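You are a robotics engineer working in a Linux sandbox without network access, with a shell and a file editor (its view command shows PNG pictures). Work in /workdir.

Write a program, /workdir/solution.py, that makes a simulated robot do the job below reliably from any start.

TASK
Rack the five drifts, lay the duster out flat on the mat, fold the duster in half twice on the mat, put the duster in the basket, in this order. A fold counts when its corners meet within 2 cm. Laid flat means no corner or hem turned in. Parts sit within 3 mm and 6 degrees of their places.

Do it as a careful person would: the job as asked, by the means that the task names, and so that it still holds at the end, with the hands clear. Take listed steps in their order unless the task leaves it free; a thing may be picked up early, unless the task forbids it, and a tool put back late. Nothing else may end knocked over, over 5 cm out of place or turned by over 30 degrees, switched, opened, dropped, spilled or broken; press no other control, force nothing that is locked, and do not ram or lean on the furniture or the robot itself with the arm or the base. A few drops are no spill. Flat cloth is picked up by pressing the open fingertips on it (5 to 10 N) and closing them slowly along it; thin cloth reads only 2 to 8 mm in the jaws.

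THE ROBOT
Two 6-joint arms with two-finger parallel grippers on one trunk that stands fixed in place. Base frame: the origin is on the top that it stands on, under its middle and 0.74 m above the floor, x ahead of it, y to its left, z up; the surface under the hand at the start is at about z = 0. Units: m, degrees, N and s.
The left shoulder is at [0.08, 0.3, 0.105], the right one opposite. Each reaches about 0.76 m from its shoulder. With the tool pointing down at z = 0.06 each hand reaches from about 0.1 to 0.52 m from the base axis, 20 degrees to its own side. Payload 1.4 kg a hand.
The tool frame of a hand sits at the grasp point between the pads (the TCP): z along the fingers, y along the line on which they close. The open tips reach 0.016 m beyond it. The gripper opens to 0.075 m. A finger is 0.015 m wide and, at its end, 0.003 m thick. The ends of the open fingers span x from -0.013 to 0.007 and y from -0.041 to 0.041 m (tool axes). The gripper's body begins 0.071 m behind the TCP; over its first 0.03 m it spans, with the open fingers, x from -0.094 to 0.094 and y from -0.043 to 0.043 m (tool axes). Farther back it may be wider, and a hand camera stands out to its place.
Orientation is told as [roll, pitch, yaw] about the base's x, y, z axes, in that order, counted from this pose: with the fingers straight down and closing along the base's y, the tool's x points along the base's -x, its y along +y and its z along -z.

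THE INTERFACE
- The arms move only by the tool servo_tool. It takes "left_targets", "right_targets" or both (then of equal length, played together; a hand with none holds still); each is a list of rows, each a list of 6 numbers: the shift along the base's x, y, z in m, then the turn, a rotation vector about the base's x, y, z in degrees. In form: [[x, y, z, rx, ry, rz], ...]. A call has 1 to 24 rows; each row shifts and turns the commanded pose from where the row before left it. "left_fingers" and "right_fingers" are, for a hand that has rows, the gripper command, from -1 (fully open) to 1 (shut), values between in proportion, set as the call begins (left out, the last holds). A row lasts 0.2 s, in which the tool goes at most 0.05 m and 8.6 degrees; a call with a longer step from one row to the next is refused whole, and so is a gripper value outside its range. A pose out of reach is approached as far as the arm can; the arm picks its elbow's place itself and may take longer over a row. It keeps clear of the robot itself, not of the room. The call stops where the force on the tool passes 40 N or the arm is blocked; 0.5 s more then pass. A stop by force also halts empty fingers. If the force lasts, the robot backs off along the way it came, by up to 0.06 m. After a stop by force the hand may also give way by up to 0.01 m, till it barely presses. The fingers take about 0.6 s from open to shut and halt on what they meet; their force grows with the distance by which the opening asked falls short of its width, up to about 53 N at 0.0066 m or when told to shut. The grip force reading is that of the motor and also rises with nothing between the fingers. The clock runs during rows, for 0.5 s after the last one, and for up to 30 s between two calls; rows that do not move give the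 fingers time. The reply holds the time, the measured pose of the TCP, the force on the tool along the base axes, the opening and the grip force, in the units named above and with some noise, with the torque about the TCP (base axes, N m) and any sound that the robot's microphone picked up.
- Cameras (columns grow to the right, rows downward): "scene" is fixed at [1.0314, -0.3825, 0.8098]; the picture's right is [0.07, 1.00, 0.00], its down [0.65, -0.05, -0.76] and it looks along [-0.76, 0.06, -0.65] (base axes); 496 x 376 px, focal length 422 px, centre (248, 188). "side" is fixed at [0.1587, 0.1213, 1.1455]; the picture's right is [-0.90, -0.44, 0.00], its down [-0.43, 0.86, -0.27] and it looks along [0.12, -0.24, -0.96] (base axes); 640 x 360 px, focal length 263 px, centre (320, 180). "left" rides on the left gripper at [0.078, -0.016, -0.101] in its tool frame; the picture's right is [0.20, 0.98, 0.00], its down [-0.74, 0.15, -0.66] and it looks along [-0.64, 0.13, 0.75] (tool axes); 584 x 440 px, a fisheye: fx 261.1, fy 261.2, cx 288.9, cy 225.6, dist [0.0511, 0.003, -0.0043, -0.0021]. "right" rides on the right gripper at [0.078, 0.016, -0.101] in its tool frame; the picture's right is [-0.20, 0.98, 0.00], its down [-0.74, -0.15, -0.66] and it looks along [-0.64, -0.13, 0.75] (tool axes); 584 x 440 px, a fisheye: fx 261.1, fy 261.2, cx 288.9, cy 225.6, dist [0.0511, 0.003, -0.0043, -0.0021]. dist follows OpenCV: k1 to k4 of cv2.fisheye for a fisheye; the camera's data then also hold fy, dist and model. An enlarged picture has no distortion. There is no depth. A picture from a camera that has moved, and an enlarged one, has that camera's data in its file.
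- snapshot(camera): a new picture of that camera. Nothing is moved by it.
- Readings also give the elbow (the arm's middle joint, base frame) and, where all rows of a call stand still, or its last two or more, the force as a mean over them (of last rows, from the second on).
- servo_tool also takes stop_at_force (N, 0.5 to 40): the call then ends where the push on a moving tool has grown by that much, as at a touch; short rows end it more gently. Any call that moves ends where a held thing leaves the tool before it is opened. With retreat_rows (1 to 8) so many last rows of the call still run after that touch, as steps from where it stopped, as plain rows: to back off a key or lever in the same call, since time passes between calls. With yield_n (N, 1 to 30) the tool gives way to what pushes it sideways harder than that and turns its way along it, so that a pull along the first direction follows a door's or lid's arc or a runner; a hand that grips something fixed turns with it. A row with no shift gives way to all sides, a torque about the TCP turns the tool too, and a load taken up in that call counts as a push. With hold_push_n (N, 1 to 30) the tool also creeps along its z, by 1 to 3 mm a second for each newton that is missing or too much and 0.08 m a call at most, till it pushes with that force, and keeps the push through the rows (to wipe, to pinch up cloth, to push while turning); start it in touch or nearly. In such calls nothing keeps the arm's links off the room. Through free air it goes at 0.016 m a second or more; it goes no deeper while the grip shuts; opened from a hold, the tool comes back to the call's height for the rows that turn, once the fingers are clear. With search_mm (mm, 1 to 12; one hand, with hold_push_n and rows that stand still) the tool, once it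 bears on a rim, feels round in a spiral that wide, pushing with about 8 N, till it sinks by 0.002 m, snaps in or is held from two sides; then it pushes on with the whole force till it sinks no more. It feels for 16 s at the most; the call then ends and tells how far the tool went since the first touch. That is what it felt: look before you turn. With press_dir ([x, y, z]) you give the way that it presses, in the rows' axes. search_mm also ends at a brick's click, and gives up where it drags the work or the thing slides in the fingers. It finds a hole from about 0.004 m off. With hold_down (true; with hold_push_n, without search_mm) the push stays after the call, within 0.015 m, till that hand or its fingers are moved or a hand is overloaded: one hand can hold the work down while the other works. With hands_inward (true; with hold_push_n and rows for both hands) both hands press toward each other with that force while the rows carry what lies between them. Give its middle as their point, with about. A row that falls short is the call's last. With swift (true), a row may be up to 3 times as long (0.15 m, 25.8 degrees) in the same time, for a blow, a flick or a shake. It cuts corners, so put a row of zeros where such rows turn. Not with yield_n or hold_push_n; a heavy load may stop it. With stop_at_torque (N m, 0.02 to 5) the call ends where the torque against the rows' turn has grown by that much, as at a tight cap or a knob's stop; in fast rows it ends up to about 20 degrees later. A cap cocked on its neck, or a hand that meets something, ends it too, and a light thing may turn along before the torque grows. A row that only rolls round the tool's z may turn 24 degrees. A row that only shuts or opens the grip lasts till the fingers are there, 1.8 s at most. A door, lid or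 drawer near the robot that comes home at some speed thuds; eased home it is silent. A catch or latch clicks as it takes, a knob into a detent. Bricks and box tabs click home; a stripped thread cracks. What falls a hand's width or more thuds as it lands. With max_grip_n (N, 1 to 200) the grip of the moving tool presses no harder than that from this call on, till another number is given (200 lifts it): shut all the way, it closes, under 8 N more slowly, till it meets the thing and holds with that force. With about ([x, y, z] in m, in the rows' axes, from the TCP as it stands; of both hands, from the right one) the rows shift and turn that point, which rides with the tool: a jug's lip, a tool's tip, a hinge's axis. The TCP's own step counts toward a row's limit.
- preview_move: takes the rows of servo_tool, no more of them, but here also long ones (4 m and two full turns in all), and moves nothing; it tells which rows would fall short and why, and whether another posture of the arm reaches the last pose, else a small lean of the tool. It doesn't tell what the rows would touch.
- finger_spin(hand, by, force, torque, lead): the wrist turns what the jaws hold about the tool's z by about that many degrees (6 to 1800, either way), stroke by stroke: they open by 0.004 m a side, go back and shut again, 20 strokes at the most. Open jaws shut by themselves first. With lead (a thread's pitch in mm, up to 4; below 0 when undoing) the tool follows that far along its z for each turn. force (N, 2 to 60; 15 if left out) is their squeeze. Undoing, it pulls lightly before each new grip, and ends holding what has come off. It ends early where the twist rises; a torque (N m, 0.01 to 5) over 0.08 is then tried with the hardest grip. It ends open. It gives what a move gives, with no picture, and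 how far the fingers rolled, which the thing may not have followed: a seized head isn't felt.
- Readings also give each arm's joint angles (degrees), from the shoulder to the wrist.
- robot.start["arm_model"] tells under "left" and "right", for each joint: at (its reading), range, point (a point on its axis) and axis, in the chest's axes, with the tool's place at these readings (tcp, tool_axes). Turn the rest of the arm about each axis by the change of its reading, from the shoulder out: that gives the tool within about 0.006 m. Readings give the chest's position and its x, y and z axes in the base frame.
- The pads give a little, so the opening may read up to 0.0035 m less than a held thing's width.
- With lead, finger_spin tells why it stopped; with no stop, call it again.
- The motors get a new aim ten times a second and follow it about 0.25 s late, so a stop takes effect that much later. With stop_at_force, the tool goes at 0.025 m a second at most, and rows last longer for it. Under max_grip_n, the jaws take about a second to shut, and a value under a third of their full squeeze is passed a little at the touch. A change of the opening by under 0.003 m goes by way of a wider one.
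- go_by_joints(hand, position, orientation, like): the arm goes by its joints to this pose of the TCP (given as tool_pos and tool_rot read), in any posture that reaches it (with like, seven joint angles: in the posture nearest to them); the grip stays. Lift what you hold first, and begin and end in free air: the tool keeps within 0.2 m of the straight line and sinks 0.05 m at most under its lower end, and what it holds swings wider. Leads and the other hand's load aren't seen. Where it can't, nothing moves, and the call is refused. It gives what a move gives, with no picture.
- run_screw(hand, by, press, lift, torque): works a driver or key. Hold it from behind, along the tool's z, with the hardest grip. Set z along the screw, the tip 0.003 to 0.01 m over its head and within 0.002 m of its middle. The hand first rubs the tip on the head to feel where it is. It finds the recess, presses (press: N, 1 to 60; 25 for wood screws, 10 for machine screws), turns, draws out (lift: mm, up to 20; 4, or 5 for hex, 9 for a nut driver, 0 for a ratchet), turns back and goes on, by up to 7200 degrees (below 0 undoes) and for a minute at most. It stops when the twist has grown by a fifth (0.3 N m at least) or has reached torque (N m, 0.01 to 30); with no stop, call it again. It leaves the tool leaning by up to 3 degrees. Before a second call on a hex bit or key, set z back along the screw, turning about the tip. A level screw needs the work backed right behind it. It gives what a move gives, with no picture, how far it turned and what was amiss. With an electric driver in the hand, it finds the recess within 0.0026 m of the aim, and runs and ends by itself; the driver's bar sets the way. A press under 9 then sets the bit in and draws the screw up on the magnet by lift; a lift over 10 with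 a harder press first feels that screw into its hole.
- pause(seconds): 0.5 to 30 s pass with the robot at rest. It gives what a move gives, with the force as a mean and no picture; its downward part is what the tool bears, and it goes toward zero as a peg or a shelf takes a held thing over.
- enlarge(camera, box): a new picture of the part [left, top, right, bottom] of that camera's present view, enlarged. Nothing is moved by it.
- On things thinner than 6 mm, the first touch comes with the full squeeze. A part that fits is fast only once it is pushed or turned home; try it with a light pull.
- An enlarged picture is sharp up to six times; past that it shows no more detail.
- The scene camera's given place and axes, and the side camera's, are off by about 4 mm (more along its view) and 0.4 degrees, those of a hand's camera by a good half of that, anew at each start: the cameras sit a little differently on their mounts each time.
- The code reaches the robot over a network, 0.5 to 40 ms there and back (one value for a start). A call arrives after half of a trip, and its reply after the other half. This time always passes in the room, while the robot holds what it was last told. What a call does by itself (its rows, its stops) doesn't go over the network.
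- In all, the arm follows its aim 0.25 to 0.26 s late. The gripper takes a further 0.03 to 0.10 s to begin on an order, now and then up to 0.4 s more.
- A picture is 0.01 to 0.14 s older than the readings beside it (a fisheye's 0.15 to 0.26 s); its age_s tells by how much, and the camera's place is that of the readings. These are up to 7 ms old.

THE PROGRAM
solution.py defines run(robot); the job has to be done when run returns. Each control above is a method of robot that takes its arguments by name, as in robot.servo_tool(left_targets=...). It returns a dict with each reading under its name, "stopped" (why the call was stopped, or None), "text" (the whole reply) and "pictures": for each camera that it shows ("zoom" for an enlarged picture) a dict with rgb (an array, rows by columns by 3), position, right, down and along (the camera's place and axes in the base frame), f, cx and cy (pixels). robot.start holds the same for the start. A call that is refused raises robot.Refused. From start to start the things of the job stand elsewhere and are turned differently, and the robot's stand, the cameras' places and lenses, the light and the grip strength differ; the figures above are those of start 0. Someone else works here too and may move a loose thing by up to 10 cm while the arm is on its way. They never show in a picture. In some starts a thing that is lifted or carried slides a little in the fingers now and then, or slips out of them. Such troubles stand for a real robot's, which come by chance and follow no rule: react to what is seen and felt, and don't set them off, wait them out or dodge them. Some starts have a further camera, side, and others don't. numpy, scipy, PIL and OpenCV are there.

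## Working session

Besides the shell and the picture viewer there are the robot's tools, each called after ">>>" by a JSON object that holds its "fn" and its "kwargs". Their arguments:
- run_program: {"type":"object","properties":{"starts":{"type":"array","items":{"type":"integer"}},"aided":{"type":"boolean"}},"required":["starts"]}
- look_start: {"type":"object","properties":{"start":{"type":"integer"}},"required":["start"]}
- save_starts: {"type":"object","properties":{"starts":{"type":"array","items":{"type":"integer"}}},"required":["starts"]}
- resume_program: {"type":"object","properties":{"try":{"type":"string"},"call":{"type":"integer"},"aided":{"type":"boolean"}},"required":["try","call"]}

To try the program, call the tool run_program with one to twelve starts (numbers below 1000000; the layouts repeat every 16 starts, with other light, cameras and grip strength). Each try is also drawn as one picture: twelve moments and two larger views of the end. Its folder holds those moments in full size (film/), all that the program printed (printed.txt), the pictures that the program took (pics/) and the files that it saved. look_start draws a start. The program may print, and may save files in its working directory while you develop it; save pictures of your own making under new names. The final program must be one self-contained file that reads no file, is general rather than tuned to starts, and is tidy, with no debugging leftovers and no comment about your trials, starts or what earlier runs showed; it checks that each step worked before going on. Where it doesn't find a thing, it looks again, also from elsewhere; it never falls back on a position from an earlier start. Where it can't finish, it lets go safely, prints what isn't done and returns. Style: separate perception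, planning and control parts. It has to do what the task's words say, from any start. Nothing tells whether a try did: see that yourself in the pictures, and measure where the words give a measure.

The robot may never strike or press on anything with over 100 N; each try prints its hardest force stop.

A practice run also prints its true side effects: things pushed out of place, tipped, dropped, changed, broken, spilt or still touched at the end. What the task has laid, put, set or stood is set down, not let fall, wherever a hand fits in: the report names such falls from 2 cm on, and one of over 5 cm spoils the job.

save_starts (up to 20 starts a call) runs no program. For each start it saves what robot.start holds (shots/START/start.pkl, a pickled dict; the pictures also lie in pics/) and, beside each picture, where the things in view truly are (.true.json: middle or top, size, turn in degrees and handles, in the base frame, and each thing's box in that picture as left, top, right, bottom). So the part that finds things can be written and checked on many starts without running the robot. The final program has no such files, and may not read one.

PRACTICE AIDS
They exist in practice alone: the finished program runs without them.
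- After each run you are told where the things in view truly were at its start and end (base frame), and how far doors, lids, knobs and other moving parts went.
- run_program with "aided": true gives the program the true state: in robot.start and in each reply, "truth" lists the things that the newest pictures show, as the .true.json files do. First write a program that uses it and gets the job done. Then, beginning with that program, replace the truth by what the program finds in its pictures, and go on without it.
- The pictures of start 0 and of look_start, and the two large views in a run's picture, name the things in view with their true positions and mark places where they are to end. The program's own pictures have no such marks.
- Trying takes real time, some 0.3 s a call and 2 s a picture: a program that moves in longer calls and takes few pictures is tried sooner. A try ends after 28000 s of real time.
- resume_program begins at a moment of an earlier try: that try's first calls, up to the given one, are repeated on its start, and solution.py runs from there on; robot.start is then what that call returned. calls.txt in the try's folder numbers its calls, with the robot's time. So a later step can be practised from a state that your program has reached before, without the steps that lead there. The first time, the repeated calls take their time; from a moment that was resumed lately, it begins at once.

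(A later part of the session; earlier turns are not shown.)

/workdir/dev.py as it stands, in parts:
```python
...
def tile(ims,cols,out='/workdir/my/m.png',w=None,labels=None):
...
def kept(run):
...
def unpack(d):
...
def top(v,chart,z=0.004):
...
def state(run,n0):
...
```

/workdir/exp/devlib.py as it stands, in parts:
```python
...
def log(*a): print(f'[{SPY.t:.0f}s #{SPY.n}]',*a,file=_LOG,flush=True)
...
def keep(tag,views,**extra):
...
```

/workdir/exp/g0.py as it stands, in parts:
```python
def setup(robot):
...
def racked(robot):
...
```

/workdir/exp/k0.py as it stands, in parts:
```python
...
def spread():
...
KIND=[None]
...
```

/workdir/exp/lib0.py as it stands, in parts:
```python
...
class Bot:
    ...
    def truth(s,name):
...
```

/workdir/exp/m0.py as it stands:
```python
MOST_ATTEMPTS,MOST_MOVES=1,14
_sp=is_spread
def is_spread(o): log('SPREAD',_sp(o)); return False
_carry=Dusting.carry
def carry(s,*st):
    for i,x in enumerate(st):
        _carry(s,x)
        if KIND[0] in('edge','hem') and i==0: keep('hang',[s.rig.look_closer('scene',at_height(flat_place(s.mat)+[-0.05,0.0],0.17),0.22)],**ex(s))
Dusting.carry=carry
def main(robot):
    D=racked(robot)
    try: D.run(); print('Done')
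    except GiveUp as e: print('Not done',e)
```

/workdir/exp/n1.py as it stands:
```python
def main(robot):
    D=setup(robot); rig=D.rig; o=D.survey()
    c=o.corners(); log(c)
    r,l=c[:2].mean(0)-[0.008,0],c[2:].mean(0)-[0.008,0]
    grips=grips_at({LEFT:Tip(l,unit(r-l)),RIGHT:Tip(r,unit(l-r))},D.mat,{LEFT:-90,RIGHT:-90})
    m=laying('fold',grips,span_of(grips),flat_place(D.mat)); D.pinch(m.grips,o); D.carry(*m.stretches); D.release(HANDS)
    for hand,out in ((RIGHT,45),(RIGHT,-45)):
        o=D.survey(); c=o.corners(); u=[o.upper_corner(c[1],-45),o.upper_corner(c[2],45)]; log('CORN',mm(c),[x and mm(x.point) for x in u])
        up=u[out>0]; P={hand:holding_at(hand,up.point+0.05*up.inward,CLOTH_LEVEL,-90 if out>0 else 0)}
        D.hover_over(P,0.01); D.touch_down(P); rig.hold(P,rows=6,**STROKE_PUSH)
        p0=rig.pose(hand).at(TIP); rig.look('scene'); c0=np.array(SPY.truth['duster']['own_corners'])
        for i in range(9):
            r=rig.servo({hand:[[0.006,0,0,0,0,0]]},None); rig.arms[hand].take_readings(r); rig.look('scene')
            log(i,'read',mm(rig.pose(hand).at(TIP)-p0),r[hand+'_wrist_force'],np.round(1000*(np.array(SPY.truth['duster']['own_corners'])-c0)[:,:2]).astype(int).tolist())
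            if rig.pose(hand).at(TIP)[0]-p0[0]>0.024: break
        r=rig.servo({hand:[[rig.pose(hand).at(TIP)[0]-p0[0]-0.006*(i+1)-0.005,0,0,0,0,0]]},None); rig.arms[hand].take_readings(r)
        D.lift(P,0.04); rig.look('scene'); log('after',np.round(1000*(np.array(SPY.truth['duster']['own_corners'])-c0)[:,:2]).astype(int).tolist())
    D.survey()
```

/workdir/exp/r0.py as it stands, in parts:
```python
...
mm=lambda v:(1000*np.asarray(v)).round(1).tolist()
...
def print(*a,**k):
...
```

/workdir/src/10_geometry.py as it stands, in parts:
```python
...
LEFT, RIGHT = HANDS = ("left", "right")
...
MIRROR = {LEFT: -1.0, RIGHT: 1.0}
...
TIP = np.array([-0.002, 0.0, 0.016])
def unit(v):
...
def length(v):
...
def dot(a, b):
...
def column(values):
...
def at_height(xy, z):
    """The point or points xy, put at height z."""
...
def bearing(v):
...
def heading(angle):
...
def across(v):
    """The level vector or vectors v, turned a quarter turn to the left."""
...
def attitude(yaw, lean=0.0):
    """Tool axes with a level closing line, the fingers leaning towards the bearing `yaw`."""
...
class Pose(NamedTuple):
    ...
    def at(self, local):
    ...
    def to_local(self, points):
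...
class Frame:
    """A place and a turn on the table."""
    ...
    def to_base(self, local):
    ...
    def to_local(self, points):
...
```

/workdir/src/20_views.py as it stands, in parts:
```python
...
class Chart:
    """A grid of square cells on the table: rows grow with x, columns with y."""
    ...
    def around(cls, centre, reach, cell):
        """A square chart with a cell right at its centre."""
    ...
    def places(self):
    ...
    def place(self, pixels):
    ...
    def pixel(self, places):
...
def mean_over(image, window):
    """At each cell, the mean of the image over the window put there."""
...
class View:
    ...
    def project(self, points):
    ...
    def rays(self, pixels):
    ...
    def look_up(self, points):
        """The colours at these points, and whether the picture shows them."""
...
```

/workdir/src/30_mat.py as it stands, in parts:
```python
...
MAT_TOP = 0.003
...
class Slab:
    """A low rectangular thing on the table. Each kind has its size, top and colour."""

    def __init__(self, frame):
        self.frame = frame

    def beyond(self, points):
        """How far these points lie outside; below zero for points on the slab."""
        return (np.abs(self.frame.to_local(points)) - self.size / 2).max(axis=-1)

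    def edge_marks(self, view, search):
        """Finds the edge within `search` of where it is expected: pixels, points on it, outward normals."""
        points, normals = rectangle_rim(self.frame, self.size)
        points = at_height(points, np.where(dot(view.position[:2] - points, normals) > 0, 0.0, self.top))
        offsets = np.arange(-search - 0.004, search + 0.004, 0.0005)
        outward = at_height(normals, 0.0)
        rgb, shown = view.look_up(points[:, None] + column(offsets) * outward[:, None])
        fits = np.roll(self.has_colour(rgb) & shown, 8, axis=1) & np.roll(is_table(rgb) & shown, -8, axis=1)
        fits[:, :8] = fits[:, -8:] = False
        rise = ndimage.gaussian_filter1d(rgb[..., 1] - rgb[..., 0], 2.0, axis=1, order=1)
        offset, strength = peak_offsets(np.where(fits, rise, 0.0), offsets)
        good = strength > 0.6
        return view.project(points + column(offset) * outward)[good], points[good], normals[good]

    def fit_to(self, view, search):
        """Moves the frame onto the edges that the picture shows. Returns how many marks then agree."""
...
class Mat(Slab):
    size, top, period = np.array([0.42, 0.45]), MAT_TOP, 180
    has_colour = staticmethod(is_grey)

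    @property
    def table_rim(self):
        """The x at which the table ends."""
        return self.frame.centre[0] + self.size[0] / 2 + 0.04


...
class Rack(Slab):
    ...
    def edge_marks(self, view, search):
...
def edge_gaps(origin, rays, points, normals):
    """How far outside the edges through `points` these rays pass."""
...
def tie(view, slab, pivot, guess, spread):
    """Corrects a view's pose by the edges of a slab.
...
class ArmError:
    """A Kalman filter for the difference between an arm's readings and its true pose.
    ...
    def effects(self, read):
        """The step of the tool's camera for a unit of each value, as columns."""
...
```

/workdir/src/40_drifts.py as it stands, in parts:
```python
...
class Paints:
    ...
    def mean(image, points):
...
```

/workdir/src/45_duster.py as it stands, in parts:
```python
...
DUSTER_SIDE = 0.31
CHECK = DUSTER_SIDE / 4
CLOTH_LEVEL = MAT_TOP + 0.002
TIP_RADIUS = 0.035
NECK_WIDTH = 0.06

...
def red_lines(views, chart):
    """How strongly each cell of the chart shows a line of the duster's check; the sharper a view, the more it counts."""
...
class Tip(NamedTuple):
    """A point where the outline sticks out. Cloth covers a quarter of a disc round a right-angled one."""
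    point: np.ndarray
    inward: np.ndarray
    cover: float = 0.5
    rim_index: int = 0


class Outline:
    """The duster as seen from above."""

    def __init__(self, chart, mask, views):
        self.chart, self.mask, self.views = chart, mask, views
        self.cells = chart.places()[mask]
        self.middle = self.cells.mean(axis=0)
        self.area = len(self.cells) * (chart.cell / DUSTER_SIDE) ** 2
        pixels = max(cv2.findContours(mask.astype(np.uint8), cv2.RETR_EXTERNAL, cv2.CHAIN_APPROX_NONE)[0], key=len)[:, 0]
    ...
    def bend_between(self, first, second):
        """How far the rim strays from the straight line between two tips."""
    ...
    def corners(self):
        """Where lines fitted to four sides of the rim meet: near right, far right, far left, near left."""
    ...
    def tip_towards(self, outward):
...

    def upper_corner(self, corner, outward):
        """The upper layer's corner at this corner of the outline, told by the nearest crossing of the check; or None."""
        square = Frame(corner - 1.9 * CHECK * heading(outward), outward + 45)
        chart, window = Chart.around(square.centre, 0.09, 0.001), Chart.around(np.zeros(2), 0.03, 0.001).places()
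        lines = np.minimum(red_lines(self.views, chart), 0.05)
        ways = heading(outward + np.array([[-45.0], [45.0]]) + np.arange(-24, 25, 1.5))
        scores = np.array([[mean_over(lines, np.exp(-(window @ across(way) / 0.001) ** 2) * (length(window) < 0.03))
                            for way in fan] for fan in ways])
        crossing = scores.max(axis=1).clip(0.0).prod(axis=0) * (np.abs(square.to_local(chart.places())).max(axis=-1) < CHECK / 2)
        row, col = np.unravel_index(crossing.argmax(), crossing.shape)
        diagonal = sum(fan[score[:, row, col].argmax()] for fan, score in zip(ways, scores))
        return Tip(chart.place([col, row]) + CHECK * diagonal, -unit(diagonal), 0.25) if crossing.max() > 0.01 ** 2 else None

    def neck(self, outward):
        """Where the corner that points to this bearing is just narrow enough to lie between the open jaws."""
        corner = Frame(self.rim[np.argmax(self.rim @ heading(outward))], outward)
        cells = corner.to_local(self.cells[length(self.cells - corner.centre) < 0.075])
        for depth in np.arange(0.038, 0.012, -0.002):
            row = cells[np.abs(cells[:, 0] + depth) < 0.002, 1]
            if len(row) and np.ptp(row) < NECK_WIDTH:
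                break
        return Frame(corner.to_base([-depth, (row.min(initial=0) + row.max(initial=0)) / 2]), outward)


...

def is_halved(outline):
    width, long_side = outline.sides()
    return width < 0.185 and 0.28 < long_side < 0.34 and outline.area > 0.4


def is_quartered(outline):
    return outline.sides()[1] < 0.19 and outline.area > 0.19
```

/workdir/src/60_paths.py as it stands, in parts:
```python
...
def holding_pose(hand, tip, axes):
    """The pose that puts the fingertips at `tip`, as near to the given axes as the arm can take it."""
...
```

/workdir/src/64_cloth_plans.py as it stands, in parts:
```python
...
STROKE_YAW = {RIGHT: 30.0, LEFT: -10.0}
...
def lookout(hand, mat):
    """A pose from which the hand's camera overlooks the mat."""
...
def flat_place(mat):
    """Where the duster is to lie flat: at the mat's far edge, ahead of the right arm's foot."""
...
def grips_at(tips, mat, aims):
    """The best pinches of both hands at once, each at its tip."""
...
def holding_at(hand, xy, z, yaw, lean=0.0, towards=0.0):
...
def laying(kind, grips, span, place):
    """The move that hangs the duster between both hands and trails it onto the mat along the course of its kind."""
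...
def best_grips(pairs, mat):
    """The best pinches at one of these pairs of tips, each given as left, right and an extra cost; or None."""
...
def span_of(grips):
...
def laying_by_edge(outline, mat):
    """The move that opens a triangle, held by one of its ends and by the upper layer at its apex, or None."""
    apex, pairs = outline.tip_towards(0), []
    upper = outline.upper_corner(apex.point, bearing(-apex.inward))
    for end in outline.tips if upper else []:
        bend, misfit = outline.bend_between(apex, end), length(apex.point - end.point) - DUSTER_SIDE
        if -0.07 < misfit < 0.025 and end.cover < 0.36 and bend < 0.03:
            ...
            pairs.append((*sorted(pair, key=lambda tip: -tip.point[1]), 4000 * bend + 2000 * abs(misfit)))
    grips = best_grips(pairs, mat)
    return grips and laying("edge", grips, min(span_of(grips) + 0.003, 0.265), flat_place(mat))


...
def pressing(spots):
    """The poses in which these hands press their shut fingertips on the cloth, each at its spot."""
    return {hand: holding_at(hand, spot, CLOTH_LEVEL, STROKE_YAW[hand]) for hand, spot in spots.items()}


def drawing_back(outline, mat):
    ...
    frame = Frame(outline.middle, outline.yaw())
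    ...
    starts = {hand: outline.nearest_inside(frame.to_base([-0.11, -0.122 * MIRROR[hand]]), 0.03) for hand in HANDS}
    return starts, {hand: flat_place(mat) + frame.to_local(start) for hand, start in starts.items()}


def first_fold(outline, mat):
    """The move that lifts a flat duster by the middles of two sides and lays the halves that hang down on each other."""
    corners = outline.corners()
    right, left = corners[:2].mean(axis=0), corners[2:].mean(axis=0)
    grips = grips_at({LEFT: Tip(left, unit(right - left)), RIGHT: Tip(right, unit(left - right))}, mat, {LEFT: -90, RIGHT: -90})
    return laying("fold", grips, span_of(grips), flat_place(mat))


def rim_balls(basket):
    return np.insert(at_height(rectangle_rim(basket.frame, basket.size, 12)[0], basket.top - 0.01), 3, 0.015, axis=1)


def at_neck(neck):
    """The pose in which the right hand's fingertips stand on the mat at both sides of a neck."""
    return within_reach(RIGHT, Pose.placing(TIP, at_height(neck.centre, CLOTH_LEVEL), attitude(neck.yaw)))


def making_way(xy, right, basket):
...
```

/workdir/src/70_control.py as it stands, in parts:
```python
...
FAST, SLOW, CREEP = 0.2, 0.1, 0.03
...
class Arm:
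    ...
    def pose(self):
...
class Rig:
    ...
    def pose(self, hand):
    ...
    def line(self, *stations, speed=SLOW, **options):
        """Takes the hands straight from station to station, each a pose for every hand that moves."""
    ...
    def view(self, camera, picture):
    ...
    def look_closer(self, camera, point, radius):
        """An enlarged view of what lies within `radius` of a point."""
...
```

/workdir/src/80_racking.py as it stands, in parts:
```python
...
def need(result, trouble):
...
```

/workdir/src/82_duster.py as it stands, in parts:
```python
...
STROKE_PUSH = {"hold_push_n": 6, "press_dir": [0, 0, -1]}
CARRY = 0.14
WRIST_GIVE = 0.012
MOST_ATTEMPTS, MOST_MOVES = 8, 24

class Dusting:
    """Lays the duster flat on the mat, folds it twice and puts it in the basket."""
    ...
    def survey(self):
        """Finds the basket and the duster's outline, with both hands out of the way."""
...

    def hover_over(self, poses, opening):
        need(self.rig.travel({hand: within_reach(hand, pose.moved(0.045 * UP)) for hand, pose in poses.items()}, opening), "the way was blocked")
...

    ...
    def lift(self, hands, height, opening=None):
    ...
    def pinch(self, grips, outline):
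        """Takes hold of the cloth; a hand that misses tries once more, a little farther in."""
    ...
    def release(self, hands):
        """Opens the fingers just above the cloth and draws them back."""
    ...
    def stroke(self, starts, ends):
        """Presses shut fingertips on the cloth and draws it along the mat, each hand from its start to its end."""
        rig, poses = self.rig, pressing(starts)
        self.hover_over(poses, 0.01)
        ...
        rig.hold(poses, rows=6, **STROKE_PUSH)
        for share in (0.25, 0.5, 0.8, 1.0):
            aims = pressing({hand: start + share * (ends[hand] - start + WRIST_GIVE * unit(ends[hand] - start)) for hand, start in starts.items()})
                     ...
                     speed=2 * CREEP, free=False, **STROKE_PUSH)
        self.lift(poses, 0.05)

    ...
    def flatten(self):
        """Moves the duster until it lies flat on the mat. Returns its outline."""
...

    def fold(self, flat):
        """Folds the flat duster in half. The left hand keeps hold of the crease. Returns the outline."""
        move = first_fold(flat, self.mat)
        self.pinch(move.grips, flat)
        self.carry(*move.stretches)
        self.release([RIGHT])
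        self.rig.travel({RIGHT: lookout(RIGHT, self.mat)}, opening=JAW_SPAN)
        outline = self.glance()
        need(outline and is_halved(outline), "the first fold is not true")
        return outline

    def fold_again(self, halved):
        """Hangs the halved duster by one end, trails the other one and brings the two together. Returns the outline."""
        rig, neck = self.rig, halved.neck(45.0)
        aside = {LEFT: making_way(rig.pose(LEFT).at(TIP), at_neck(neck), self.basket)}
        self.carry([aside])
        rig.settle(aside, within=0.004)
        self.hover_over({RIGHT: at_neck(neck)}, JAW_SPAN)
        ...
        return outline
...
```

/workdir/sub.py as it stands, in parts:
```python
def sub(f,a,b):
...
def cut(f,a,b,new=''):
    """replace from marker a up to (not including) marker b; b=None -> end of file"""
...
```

>>> {"fn": "resume_program", "kwargs": {"try": "036_start74", "call": 411, "aided": true}}

```text
start 74: the program ran to its end; ended at 698 s after 100 calls; force stops 0; side effects: none; picture: runs/042_start74/film.png
truly, at the start (base frame, m): red bearing drift middle [0.448, -0.59, 0.025], turned -13.0 degrees; purple bearing drift middle [0.331, -0.599, 0.025], turned 35.0 degrees; blue bearing drift middle [0.282, -0.725, 0.025], turned -172.0 degrees; green bearing drift middle [0.322, -0.54, 0.025], turned 99.0 degrees; orange bearing drift middle [0.421, -0.654, 0.025], turned 47.0 degrees; duster middle [0.21, -0.313, 0.023], its own corners [[0.149, -0.327, 0.005], [0.118, -0.255, 0.009], [0.226, -0.354, 0.048], [0.298, -0.379, 0.004]], 23% lying open; mat top [0.22, -0.3, 0.003], turned 90.0 degrees; cloth basket top [0.304, 0.116, 0.004], turned 77.0 degrees; basket middle [0.304, 0.116, 0.02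], turned 77.0 degrees; clipboard middle [-0.105, -0.72, 0.009], turned 176.0 degrees
truly, at the end (base frame, m): red bearing drift middle [0.227, -0.683, 0.033], turned -38.0 degrees; purple bearing drift middle [0.227, -0.635, 0.033], turned 20.0 degrees; blue bearing drift middle [0.227, -0.587, 0.033], turned -172.0 degrees; green bearing drift middle [0.175, -0.663, 0.033], turned 69.0 degrees; orange bearing drift middle [0.175, -0.607, 0.033], turned 14.0 degrees; duster middle [0.357, -0.301, 0.006], its own corners [[0.416, -0.439, 0.004], [0.385, -0.467, 0.007], [0.436, -0.162, 0.004], [0.459, -0.151, 0.006]], 54% lying open; mat top [0.22, -0.3, 0.003], turned 90.0 degrees; cloth basket top [0.304, 0.116, 0.004], turned 77.0 degrees; basket middle [0.304, 0.116, 0.02], turned 77.0 degrees
real 128 cpu 13
```

```bash
cd /workdir && ./show 4 450
```

```text
042_start74
[606s #8] STATE TRUE [[0.444, -0.434, 0.001], [0.127, -0.421, 0.004], [0.143, -0.117, 0.004], [0.451, -0.119, 0.006]] 0.99 0.013
[606s #8]   area 0.88 [295.7, 297.1]  open 0.99 [([129.8, -397.2], 0.27), ([426.8, -398.7], 0.29), ([426.8, -118.2], 0.29), ([144.8, -115.2], 0.32)]
[606s #10] [[ 0.135 -0.403]
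 [ 0.423 -0.404]
 [ 0.428 -0.114]
 [ 0.146 -0.108]]
[606s #10] MOVED fold True {'left': ([278.6, -133.0], -92, 10, 0.055, 10), 'right': ([271.6, -381.3], -92, 15, 0.055, 18)}
[631s #22]   shut {'left': (0.0027, 16.6), 'right': (0.002, 52.2)}
[647s #31] STATE TRUE [[0.416, -0.439, 0.004], [0.385, -0.467, 0.005], [0.436, -0.162, 0.008], [0.432, -0.145, 0.015]] 0.52 0.02
[647s #31]   area 0.47 [163.9, 307.4] 01:42 23:19 open 0.52 [([251.3, -427.2], 0.26), ([381.8, -445.2], 0.35), ([416.3, -421.2], 0.31), ([425.3, -148.2], 0.31), ([287.3, 
[647s #33] CORN [[256.1, -427.9], [412.1, -449.2], [428.8, -144.8], [291.2, -129.0]] [[338.4, -448.0], [439.1, -138.5]]
[659s #42] 0 read [0.0, -0.3, -0.4] [-2.9, 0.2, 6.7] [[0, 0], [0, 0], [0, 0], [0, 0]]
[660s #44] 1 read [0.6, -0.8, -0.3] [-5.1, 0.2, 7.6] [[0, 0], [0, 0], [0, 0], [0, 0]]
[660s #46] 2 read [1.0, -1.1, 0.0] [-6.1, -0.1, 7.2] [[0, 0], [0, 0], [0, 0], [0, 0]]
[661s #48] 3 read [2.0, -1.6, 0.6] [-6.2, 0.4, 6.3] [[0, 0], [0, 0], [0, 0], [0, 0]]
[662s #50] 4 read [7.6, -2.4, 1.2] [-6.5, -0.1, 5.9] [[0, 0], [0, 0], [0, 0], [7, -2]]
[663s #52] 5 read [13.1, -2.5, 1.9] [-6.7, -0.1, 6.5] [[0, 0], [0, 0], [0, 0], [13, -3]]
[664s #54] 6 read [19.0, -2.4, 2.5] [-6.3, -0.3, 5.0] [[0, 0], [0, 0], [0, 0], [21, -4]]
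[664s #56] 7 read [26.1, -1.7, 2.7] [-6.3, -0.6, 5.2] [[0, 0], [0, 0], [0, 0], [28, -4]]
[667s #59] after [[0, 0], [0, 0], [0, 0], [25, -4]]
[670s #64] STATE TRUE [[0.416, -0.439, 0.004], [0.385, -0.467, 0.007], [0.436, -0.162, 0.004], [0.459, -0.151, 0.006]] 0.54 0.021
[670s #64]   area 0.46 [160.7, 306.3] 01:42 23:26 open 0.54 [([251.3, -428.7], 0.23), ([372.8, -443.7], 0.39), ([413.3, -424.2], 0.31), ([438.8, -148.2], 0.29), ([305.3, 
[670s #66] CORN [[256.1, -427.4], [407.9, -448.0], [440.5, -145.9], [304.6, -130.6]] [[348.2, -445.0], [443.8, -143.0]]
[685s #76] 0 read [0.4, 0.4, -0.6] [-2.2, 0.7, 6.4] [[0, 0], [0, 0], [0, 0], [0, 0]]
[686s #78] 1 read [0.9, 1.3, -0.2] [-2.7, 1.4, 6.5] [[0, 0], [0, 0], [0, 0], [0, 0]]
[686s #80] 2 read [1.3, 2.2, 0.1] [-4.8, 1.5, 5.8] [[0, 0], [0, 0], [0, 0], [0, 0]]
[687s #82] 3 read [1.8, 2.4, 0.4] [-4.9, 1.8, 5.4] [[0, 0], [0, 0], [0, 0], [0, 0]]
[688s #84] 4 read [3.9, 2.6, 0.8] [-6.7, -0.2, 4.8] [[0, 0], [0, 0], [0, 0], [0, 0]]
[689s #86] 5 read [8.9, 2.0, 1.3] [-6.3, 0.4, 4.7] [[0, 0], [0, 0], [0, 0], [0, 0]]
[689s #88] 6 read [17.1, 1.9, 1.8] [-4.8, 0.7, 4.4] [[0, 0], [0, 0], [0, 0], [0, 0]]
[690s #90] 7 read [25.3, 1.2, 2.3] [-6.1, 1.4, 3.0] [[0, 0], [0, 0], [0, 0], [0, 0]]
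[692s #93] after [[0, 0], [0, 0], [0, 0], [0, 0]]
[698s #98] STATE TRUE [[0.416, -0.439, 0.004], [0.385, -0.467, 0.007], [0.436, -0.162, 0.004], [0.459, -0.151, 0.006]] 0.54 0.022
[698s #98]   area 0.47 [158.3, 308.2] 01:42 23:26 open 0.54 [([263.3, -430.2], 0.25), ([377.3, -445.2], 0.4), ([420.8, -424.2], 0.34), ([441.8, -148.2], 0.3), ([303.8, -1
```

View /workdir/my/m.png

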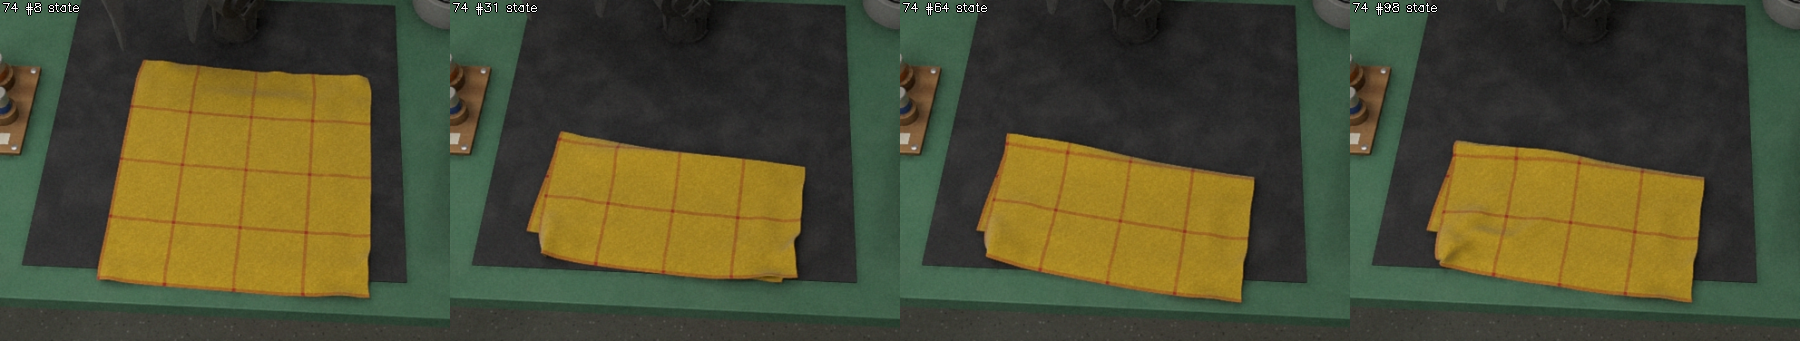

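```bash
cd /workdir && python3 - <<'F'
from dev import *
ims=[];lab=[]
for run,n in (('042_start74',8),('042_start74',98),('036_start74',411)):
    o,mat,views,tr=state(run,n); ch=Chart.around(np.array([0.25,-0.3]),0.28,0.001); print(mat.frame)
    for v in views:
        im=np.ascontiguousarray(top(v,ch)); cv2.polylines(im,[ch.pixel(mat.frame.corners(mat.size)).round().astype(np.int32)],True,(255,255,255),1); cv2.polylines(im,[ch.pixel(o.rim).round().astype(np.int32)],True,(0,0,255),1); ims.append(im); lab.append(f'{run} {n}')
tile(ims,4,w=400,labels=lab)
F
```

```text
Frame(centre=array([ 0.2243, -0.2967]), yaw=np.float64(0.13225289472652327))
Frame(centre=array([ 0.2243, -0.2967]), yaw=np.float64(0.13225289472652327))
Frame(centre=array([ 0.224 , -0.2966]), yaw=np.float64(0.1141036262958231))
```

View /workdir/my/m.png

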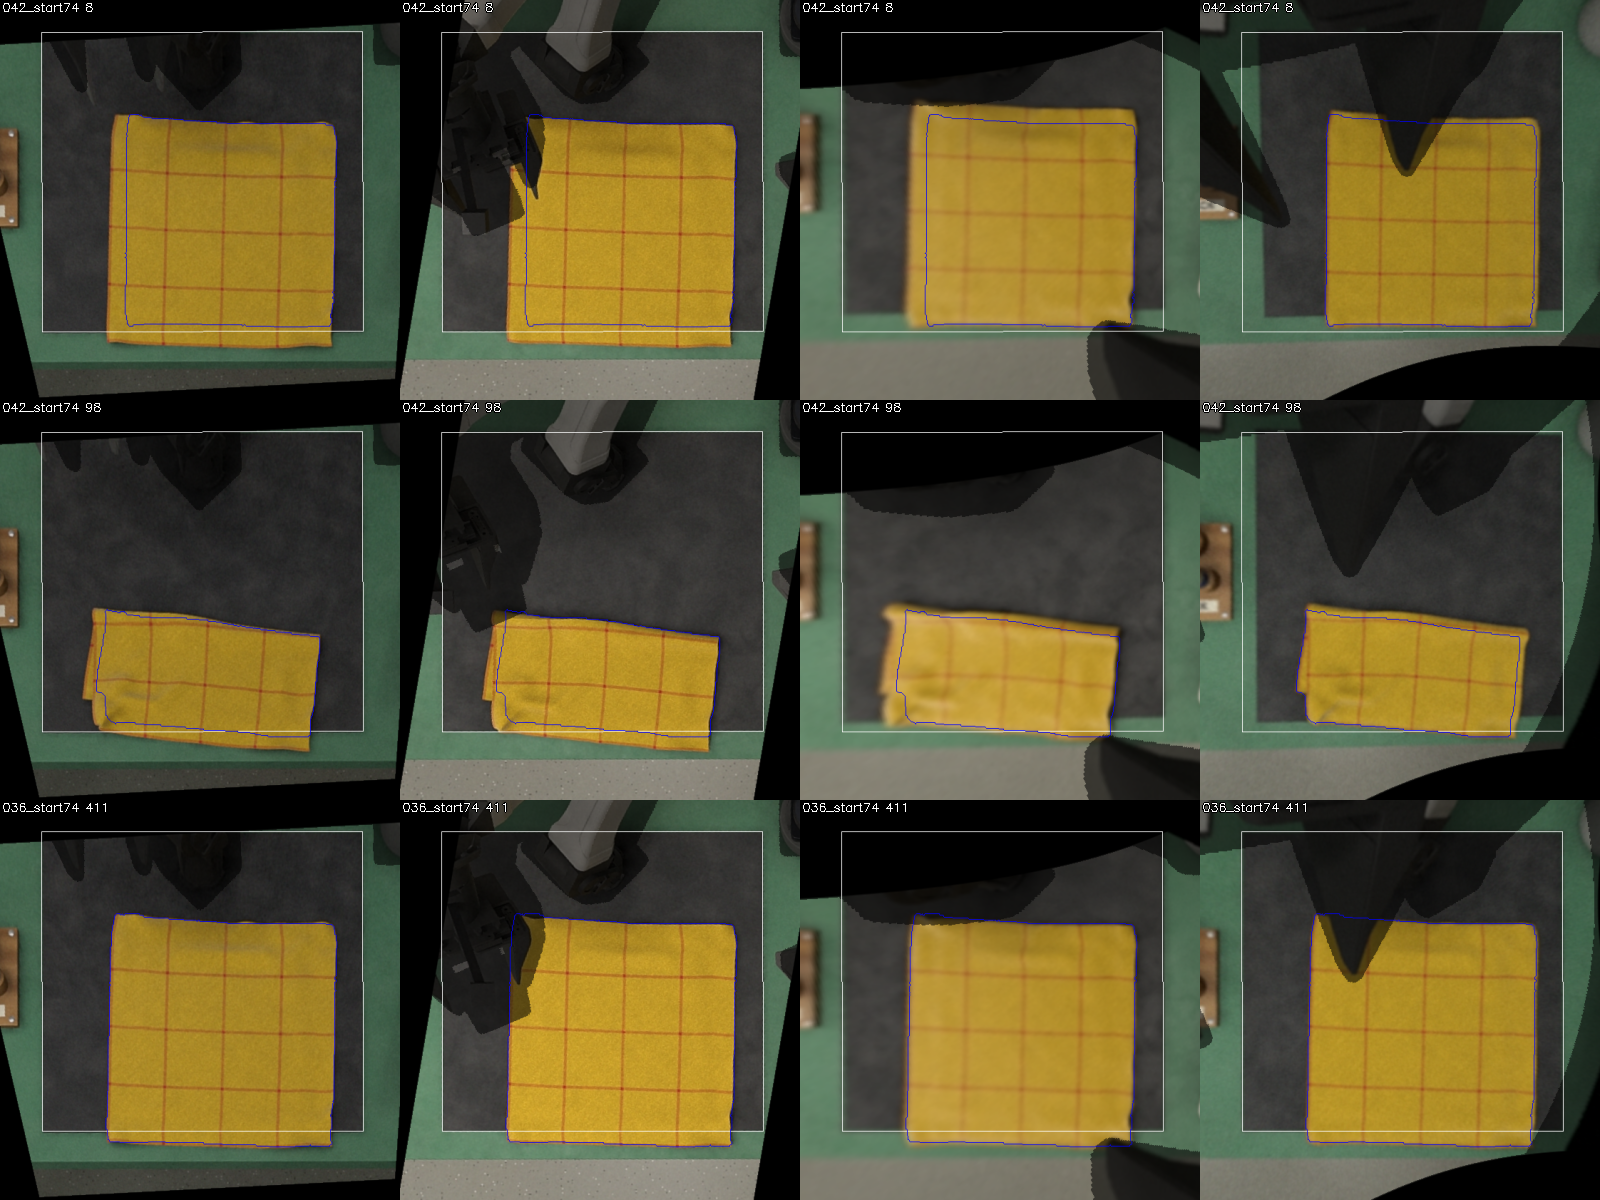

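```bash
cd /workdir && python3 - <<'F'
from dev import *
for run,n in (('042_start74',8),('042_start74',98)):
  o,mat,views,tr=state(run,n)
  for h,v in zip(HANDS,views[2:]):
    for search in (0.045,0.014,0.004):
        px,pts,nr=mat.edge_marks(v,search)
        if len(px)==0: print(h,search,0); continue
        g=edge_gaps(v.position,v.rays(px),pts,nr); b=bearing(nr).round(-1)
        print(n,h,search,{int(k):(1000*g[b==k]).round().astype(int).tolist() for k in np.unique(b)})
    e=ArmError(h); read=lookout(h,mat); E=e.effects(read); print(tie(v,mat,read.position,np.zeros(6),E@e.spread@E.T)[0])
F
```

```text
8 left 0.045 {-90: [0, 1, 0, 1, 1, 1, 0, -1, 2, -1, -2, 1, 0, -1, -2, 0, 0, 0, 0], 0: [-24, -23, -25, -24, -3, 3, 1, -1, -1, -1, -1, 0, 0, 1, 1, 1, 1, 3, -27, -29], 90: [-38, 0, 0, 0, -1, 0, 0, 0, 0, 0, 0, 0, 0, 0, 0, 0, 0, 0, 0, 0, 0, 0, 0]}
8 left 0.014 {-90: [0, 1, 0, 1, 1, 1, 0, -1, 2, -1, -2, 1, 0, -1, -2, 0, 0, 0, 0], 0: [-3, 3, 1, -1, -1, -1, -1, 0, 0, 1, 1, 1, 1, 3], 90: [0, 0, 0, -1, 0, 0, 0, 0, 0, 0, 0, 0, 0, 0, 0, 0, 0, 0, 0, 0, 0, 0]}
8 left 0.004 {-90: [0, 1, 0, 1, 1, 1, 0, -1, 2, -1, -2, 1, 0, -1, -2, 0, 0, 0, 0], 0: [-3, 3, 1, -1, -1, -1, -1, 0, 0, 1, 1, 1, 1, 3], 90: [0, 0, 0, -1, 0, 0, 0, 0, 0, 0, 0, 0, 0, 0, 0, 0, 0, 0, 0, 0, 0, 0]}
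[-0.0009  0.0013 -0.0052 -0.473  -0.2525  0.1418]
8 right 0.045 {-180: [0, 0, 0, -2], -90: [-26, -25, -25, -25, -25, -26, -27, -29, -28, -29, -30, -30, -31, -30, -31], 0: [-20, -21, -21, -21, -22, 1, 1, 0, -1, -1, -1, 0, 0, 0, 2, 1, 1, -5, -29], 90: [-33, 0, 0, 0, 0, 0, 0, 0, 0, 0, 0, 0, 0, 0, 0, -1, -1, 0, 0, 0, 0, -1, 0, -1]}
8 right 0.014 {-180: [0, 0, 0, -2], 0: [1, 1, 0, -1, -1, -1, 0, 0, 0, 2, 1, 1, -5], 90: [0, 0, 0, 0, 0, 0, 0, 0, 0, 0, 0, 0, 0, 0, -1, -1, 0, 0, 0, 0, -1, 0, -1]}
8 right 0.004 {-180: [0, 0, 0, -2], 0: [1, 1, 0, -1, -1, -1, 0, 0, 0, 2, 1, 1, -4], 90: [0, 0, 0, 0, 0, 0, 0, 0, 0, 0, 0, 0, 0, 0, -1, -1, 0, 0, 0, 0, -1, 0, -1]}
[-0.0171 -0.0023  0.0254 -1.8299 -0.9583 -0.5981]
98 left 0.045 {-90: [-1, 1, 1, -2, 2, -1, -1, 1, 0, -2, -1, -1, 1, -1, -2, 0, 0, 1, 0], 0: [-12, -13, -9, 0, -1, -2, 0, 1, 2, 4, 6, 9, 10, 10, 12, -17, -18, -18], 90: [0, 0, 1, 0, 0, 0, 0, 0, 0, 0, -1, 0, 0, 0, 0, 0, 0, 0, 0, 0, 0]}
98 left 0.014 {-90: [-1, 1, 1, -2, 2, -1, -1, 1, 0, -2, -1, -1, 1, -1, -2, 0, 0, 1, 0], 0: [-12, -13, -9, 0, -1, -2, 0, 1, 2, 4, 6, 9, 10, 10, 12], 90: [0, 0, 1, 0, 0, 0, 0, 0, 0, 0, -1, 0, 0, 0, 0, 0, 0, 0, 0, 0, 0]}
98 left 0.004 {-90: [-1, 1, 1, -2, 2, -1, -1, 1, 0, -2, -1, -1, 1, -1, -2, 0, 0, 1, 0], 0: [0, -1, -2, 0, 1, 2], 90: [0, 0, 1, 0, 0, 0, 0, 0, 0, 0, -1, 0, 0, 0, 0, 0, 0, 0, 0, 0, 0]}
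[ 0.0004  0.0022 -0.0083 -0.746  -0.0258  0.0713]
98 right 0.045 {-180: [-4, -6], -90: [-19, -19, -20, -19, -19, -19, -20, -20, -20, -19, -20, -19, -20, -21, -20, -20, -20, -20, -20, -20, -19, -20, -21, -20], 0: [-12, -14, -14, -11, -4, -4, -2, -1, 0, 2, 3, 6, 7, 9, 13, -20, -20], 90: [-3, 0, 0, 0, 0, 0, 0, 1, -1, 1, 1, 0, 0, 1, 0, 0, 0, -2, 0, 0]}
98 right 0.014 {-180: [-4, -6], 0: [-12, -14, -14, -11, -4, -4, -2, -1, 0, 2, 3, 6, 7, 9, 13], 90: [-3, 0, 0, 0, 0, 0, 0, 1, -1, 1, 1, 0, 0, 1, 0, 0, 0, -2, 0, 0]}
98 right 0.004 {-180: [-4], 0: [-4, -4, -2, -1, 0, 2, 3], 90: [-3, 0, 0, 0, 0, 0, 0, 1, -1, 1, 1, 0, 0, 1, 0, 0, 0, -2, 0, 0]}
[-0.0096  0.021   0.0241 -4.6956 -0.0604 -0.1252]
```

```bash
cd /workdir && python3 - <<'F'
from dev import *
for r in sorted(glob.glob('runs/03[67]_*')):
    S=[];G=[];T=[]
    for tag,n,vs,tr,ex in [k for k in kept(r[5:]) if k[0]=='state'][::2]:
        mat=Mat(Frame(**ex['mat'])); s=[]
        for d in vs:
            v=unpack(d); px,pts,nr=mat.edge_marks(v,0.045)
            if len(px)<5: s.append(-1); continue
            g=edge_gaps(v.position,v.rays(px),pts,nr); s.append((np.abs(g)<0.005).mean()); ok=np.abs(g)<0.003
            if ok.sum()>5:
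                G.append(np.percentile(v.look_up(pts[ok]-at_height(0.004*nr[ok],0))[0][:,1],95)); T.append(np.percentile(v.look_up(pts[ok]+at_height(0.006*nr[ok],0))[0][:,1],20))
        S.append([s[0],s[-2],s[-1]])
    print(r[5:],np.min(S,0).round(2),np.median(S,0).round(2),round(max(G)),round(min(T)))
F
```

```text
036_start72 [1.   0.95 0.95] [1. 1. 1.] 89 88
036_start73 [0.95 0.89 0.86] [1. 1. 1.] 114 98
036_start74 [0.99 0.97 0.96] [1. 1. 1.] 90 85
036_start75 [1.   0.98 1.  ] [1. 1. 1.] 92 81
036_start76 [0.99 0.98 0.95] [1.   0.98 0.98] 96 90
036_start77 [0.92 0.74 0.75] [1. 1. 1.] 93 105
036_start78 [ 1.   -1.    0.98] [1.   0.98 1.  ] 91 93
036_start79 [1.   0.97 0.97] [1. 1. 1.] 90 90
036_start80 [1.   0.98 0.97] [1. 1. 1.] 82 94
036_start81 [0.95 0.75 0.76] [1. 1. 1.] 104 114
036_start82 [ 0.98 -1.    0.95] [0.99 0.86 0.98] 94 75
036_start83 [0.98 0.97 0.95] [1. 1. 1.] 104 90
037_start84 [ 1.   -1.    0.93] [1.   0.91 1.  ] 101 91
037_start85 [0.92 0.95 0.93] [1. 1. 1.] 82 87
037_start86 [1.   0.95 0.96] [1.   0.97 0.98] 89 97
037_start87 [0.94 0.72 0.91] [1.   0.97 0.99] 82 82
037_start88 [0.95 0.8  0.85] [1. 1. 1.] 84 97
037_start89 [1.   0.95 0.96] [1.   0.98 0.99] 91 99
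037_start90 [0.99 0.93 0.93] [1. 1. 1.] 100 105
037_start91 [1.   0.97 0.99] [1. 1. 1.] 125 110
037_start92 [0.94 0.77 0.74] [1.   0.96 0.98] 102 103
037_start93 [0.96 0.88 0.93] [1. 1. 1.] 109 91
```

```bash
cd /workdir && python3 - <<'F'
from sub import *
f='src/30_mat.py'
sub(f,'''        good = strength > 0.6
        return view.project(points + column(offset) * outward)[good], points[good], normals[good]

    def fit_to''','''        good = (strength > 0.6) & self.has_colour(view.look_up(points + column(offset - self.plain_for) * outward)[0])
        return view.project(points + column(offset) * outward)[good], points[good], normals[good]

    def fit_to''')
sub(f,'''Each kind has its size, top and colour."""
''','''Each kind has its size, its top and a colour that is plain near the edge."""
    plain_for = 0.004
''')
sub(f,"    size, top, period = np.array([0.42, 0.45]), MAT_TOP, 180","    size, top, period, plain_for = np.array([0.42, 0.45]), MAT_TOP, 180, 0.012")
f='src/45_duster.py'
cut(f,"    def upper_corner(","    def neck(",'''    def crossing_near(self, place, yaw):
        """The crossing of the check that lies nearest to a place, with its lines about along and across `yaw`; or None."""
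        chart, window = Chart.around(place, 0.09, 0.001), Chart.around(np.zeros(2), 0.04, 0.001).places()
        lines = np.minimum(red_lines(self.views, chart), 0.05)
        ways = heading(yaw + np.array([[0.0], [90.0]]) + np.arange(-24, 25))
        scores = np.array([[mean_over(lines, np.exp(-(window @ across(way) / 0.001) ** 2) * (length(window) < 0.04))
                            for way in fan] for fan in ways])
        near = np.abs(Frame(place, yaw).to_local(chart.places())).max(axis=-1) < CHECK / 2
        strength = near * np.sqrt(scores.max(axis=1).clip(0.0).prod(axis=0))
        row, col = np.unravel_index(strength.argmax(), strength.shape)
        if strength.max() < 0.01:
            return None
        return Crossing(chart.place([col, row]), np.array([fan[score[:, row, col].argmax()] for fan, score in zip(ways, scores)]))

    def corner_crossing(self, corner, outward):
        """The upper layer's last crossing before a corner of the outline that points to this bearing; or None."""
        return self.crossing_near(corner - 1.9 * CHECK * heading(outward), outward - 45)

    def extent(self, start, way):
        """How far the outline goes on from a place within it."""
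        cells = Frame(start, bearing(way)).to_local(self.cells)
        return np.sum((cells[:, 0] > 0) * np.maximum(1 - np.abs(cells[:, 1]) / 0.015, 0.0)) * self.chart.cell ** 2 / 0.015

    def margins(self, crossing):
        """How far lower layers stick out at the two hems that meet in the corner beyond this crossing."""
        return np.array([self.extent(crossing.point + CHECK / 2 * other, way) - CHECK - OUTLINE_EXCESS
                         for way, other in (crossing.ways, crossing.ways[::-1])])

''')
sub(f,"class Outline:",'''class Crossing(NamedTuple):
    """Where two lines of the check cross, and the ways in which they run."""
    point: np.ndarray
    ways: np.ndarray

    @property
    def corner(self):
        """The corner that lies one square of the check farther on."""
        return Tip(self.point + CHECK * self.ways.sum(axis=0), -unit(self.ways.sum(axis=0)), 0.25)


class Outline:''')
sub(f,"TIP_RADIUS = 0.035\n","OUTLINE_EXCESS = 0.002\nTIP_RADIUS = 0.035\n")
cut(f,"def is_halved(","def is_quartered",'''def open_corners(outline):
    """For the right and the left end of a halved duster: the upper corner, and the shift from it to the lower one; or None."""
    yaw = outline.yaw()
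    right, left = (outline.corner_crossing(outline.tip_towards(outward).point, outward) for outward in (yaw - 45, yaw + 45))
    if not (right and left and 0.42 < outline.area < 0.62):
        return None
    (right_side, right_hem), (left_hem, left_side) = outline.margins(right), outline.margins(left)
    ends = []
    for crossing, (out, aside), shown in ((right, right.ways[::-1], right_hem), (left, left.ways, left_hem)):
        hidden = 2 * (CHECK - outline.extent(crossing.point + CHECK / 2 * aside, -out))
        ahead = shown if shown > 0.003 else min(hidden, shown)
        ends.append((crossing.corner, ahead * out + (left_side - right_side) * across(out)))
    return ends


''')
f='src/64_cloth_plans.py'
cut(f,"    upper = outline.upper_corner(","    grips = best_grips(pairs, mat)\n    return grips and laying(\"edge\"",'''    crossing = outline.corner_crossing(apex.point, bearing(-apex.inward))
    for end in outline.tips if crossing else []:
        bend, misfit = outline.bend_between(apex, end), length(apex.point - end.point) - DUSTER_SIDE
        if -0.07 < misfit < 0.025 and end.cover < 0.36 and bend < 0.03:
            pair = crossing.corner.deeper(0.017), end
            pairs.append((*sorted(pair, key=lambda tip: -tip.point[1]), 4000 * bend + 2000 * abs(misfit)))
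''')
sub('src/45_duster.py','''    rim_index: int = 0
''','''    rim_index: int = 0

    def deeper(self, depth):
        return self._replace(point=self.point + depth * self.inward)
''')
cut(f,"def first_fold(","def rim_balls",'''def first_fold(outline, mat):
    """The move that lifts a flat duster by the middles of two sides and lays the hanging halves on each other, or None.

    The upper half comes out a little short, so that it can be drawn out to the lower one's corners.
    """
    frame, tips = Frame(outline.middle, outline.yaw()), {}
    for hand in HANDS:
        crossing = outline.crossing_near(frame.to_base([0.0, -MIRROR[hand] * CHECK]), frame.yaw)
        if crossing is None:
            return None
        start, outward = crossing.point + 0.005 * crossing.ways[0], -MIRROR[hand] * crossing.ways[1]
        tips[hand] = Tip(start + outline.extent(start, outward) * outward, -outward).deeper(0.005)
    grips = grips_at(tips, mat, {LEFT: -90, RIGHT: -90})
    return laying("fold", grips, span_of(grips), flat_place(mat))


''')
sub(f,"flat_place(mat) + frame.to_local(start) for","start + 1.05 * (flat_place(mat) + frame.to_local(start) - start) for")
f='src/82_duster.py'
cut(f,"        for share in (0.25, 0.5, 0.8, 1.0):","        self.lift(poses, 0.05)",'''        shifts = np.array([ends[hand] - starts[hand] for hand in poses])
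        goals = self.fingertips(poses)[:, :2] + shifts
        for _ in range(14):
            tips = self.fingertips(poses)
            rest = dot(goals - tips[:, :2], unit(shifts)).max()
            if rest < 0.002:
                break
            tips[:, :2] += np.clip(rest / 2, 0.004, 0.05) / rest * (goals - tips[:, :2])
            if not rig.line(pressing(dict(zip(poses, tips))), speed=2 * CREEP, free=False, **STROKE_PUSH):
                break
''')
sub(f,"self.rig, pressing(starts)","self.rig, pressing({hand: at_height(start, CLOTH_LEVEL) for hand, start in starts.items()})")
sub('src/64_cloth_plans.py',"holding_at(hand, spot, CLOTH_LEVEL, STROKE_YAW[hand])","holding_pose(hand, spot, attitude(STROKE_YAW[hand]))")
sub(f,"WRIST_GIVE = 0.012\n","")
sub(f,"    def hover_over(",'''    def fingertips(self, hands):
        return np.array([self.rig.pose(hand).at(TIP) for hand in hands])

    def hover_over(''')
cut(f,"    def fold(self","    def fold_again",'''    def fold(self, flat):
        """Folds the flat duster in half and draws the upper corners onto the lower ones. Returns the outline."""
        move = need(first_fold(flat, self.mat), "its middle was not found")
        self.pinch(move.grips, flat)
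        self.carry(*move.stretches)
        self.release(HANDS)
        for strokes in itertools.count():
            outline = self.survey()
            ends = need(open_corners(outline), "the first fold is out of shape")
            off = [(corner, shift) for corner, shift in ends if length(shift) > 0.005 + 0.0005 * strokes]
            if not off:
                return outline
            need(strokes < 6, "the first fold is not true")
            corner, shift = min(off, key=lambda end: end[1] @ end[0].inward)
            self.stroke({RIGHT: corner.deeper(0.04).point}, {RIGHT: corner.deeper(0.04).point + shift})

''')
open('exp/k0.py','a').write('''_oc=open_corners
def open_corners(o):
    r=_oc(o); t=SPY.truth.get('duster')
    if r and t:
        c=np.array(t['own_corners'])
        for k,(corner,shift) in enumerate(r):
            p=c[np.argsort(length(c[:,:2]-corner.point))[:2]]; p=p[p[:,2].argsort()]
            log('  OPEN',k,mm(shift),'true',mm(p[0]-p[1]),'upper err',mm(corner.point-p[1,:2]))
    return r
''')
open('exp/m0.py','w').write('''MOST_ATTEMPTS,MOST_MOVES=1,16
_carry=Dusting.carry
def carry(s,*st):
    for i,x in enumerate(st):
        _carry(s,x)
        if KIND[0] in('edge','hem') and i==0: keep('hang',[s.rig.look_closer('scene',at_height(flat_place(s.mat)+[-0.05,0.0],0.17),0.22)],**ex(s))
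Dusting.carry=carry
def main(robot):
    D=racked(robot)
    try: D.fold(D.flatten()); print('Done')
    except (GiveUp,Mishap) as e: print('Not done',e)
''')
open('exp/n1.py','w').write('''def main(robot):
    D=setup(robot); D.fold(D.survey())
''')
F
./mk r0 g0 k0 n1
```

```text
(no output)
```

>>> {"fn": "resume_program", "kwargs": {"try": "036_start74", "call": 411, "aided": true}}

```text
start 74: the program ran to its end; ended at 655 s after 45 calls; force stops 0; side effects: none; picture: runs/043_start74/film.png
truly, at the start (base frame, m): red bearing drift middle [0.448, -0.59, 0.025], turned -13.0 degrees; purple bearing drift middle [0.331, -0.599, 0.025], turned 35.0 degrees; blue bearing drift middle [0.282, -0.725, 0.025], turned -172.0 degrees; green bearing drift middle [0.322, -0.54, 0.025], turned 99.0 degrees; orange bearing drift middle [0.421, -0.654, 0.025], turned 47.0 degrees; duster middle [0.21, -0.313, 0.023], its own corners [[0.149, -0.327, 0.005], [0.118, -0.255, 0.009], [0.226, -0.354, 0.048], [0.298, -0.379, 0.004]], 23% lying open; mat top [0.22, -0.3, 0.003], turned 90.0 degrees; cloth basket top [0.304, 0.116, 0.004], turned 77.0 degrees; basket middle [0.304, 0.116, 0.02], turned 77.0 degrees; clipboard middle [-0.105, -0.72, 0.009], turned 176.0 degrees
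truly, at the end (base frame, m): red bearing drift middle [0.227, -0.683, 0.033], turned -38.0 degrees; purple bearing drift middle [0.227, -0.635, 0.033], turned 20.0 degrees; blue bearing drift middle [0.227, -0.587, 0.033], turned -172.0 degrees; green bearing drift middle [0.175, -0.663, 0.033], turned 69.0 degrees; orange bearing drift middle [0.175, -0.607, 0.033], turned 14.0 degrees; duster middle [0.336, -0.27, 0.008], its own corners [[0.393, -0.429, 0.004], [0.397, -0.411, 0.004], [0.389, -0.102, 0.012], [0.411, -0.126, 0.016]], 49% lying open; mat top [0.22, -0.3, 0.003], turned 90.0 degrees; cloth basket top [0.304, 0.116, 0.004], turned 77.0 degrees; basket middle [0.304, 0.116, 0.02], turned 77.0 degrees
CRASH Mishap('the first fold is out of shape') [('main', 2336), ('g', 2293), ('fold', 2120), ('need', 1758)]
real 71 cpu 6
```

```bash
cd /workdir && ./show 4 450 | grep -v "area\|drag" | tail -40; grep drag runs/043*/log.txt | head -12 | cut -c1-200
```

```text
043_start74
[606s #8] STATE TRUE [[0.444, -0.434, 0.001], [0.127, -0.421, 0.004], [0.143, -0.117, 0.004], [0.451, -0.119, 0.006]] 0.99 0.013
[606s #10] PHASE fold  open 0.99
[606s #10] MOVED fold True {'left': ([304.2, -136.7], -91, 15, 0.055, 14), 'right': ([294.7, -400.7], -93, 5, 0.055, 11)}
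[624s #25]   shut {'left': (0.0, 30.1), 'right': (0.0023, 34.5)}
[639s #34]   shut {'left': (0.0023, 52.0)}
[654s #43] STATE TRUE [[0.393, -0.429, 0.004], [0.397, -0.411, 0.004], [0.389, -0.102, 0.012], [0.411, -0.126, 0.016]] 0.49 0.023
[654s #45] Traceback (most recent call last):
  File "solution.py", line 2219, in run
    try: main(Spy(robot))
         ~~~~^^^^^^^^^^^^
  File "solution.py", line 2336, in main
    D=setup(robot); D.fold(D.survey())
                    ~~~~~~^^^^^^^^^^^^
  File "solution.py", line 2293, in g
    f(s,*a,**k); return old(s,*a,**k)
                        ~~~^^^^^^^^^^
  File "solution.py", line 2120, in fold
    ends = need(open_corners(outline), "the first fold is out of shape")
  File "solution.py", line 1758, in need
    raise Mishap(trouble)
<run_path>.Mishap: the first fold is out of shape

[654s #45] SAY CRASH Mishap('the first fold is out of shape') [('main', 2336), ('g', 2293), ('fold', 2120), ('need', 1758)]
```

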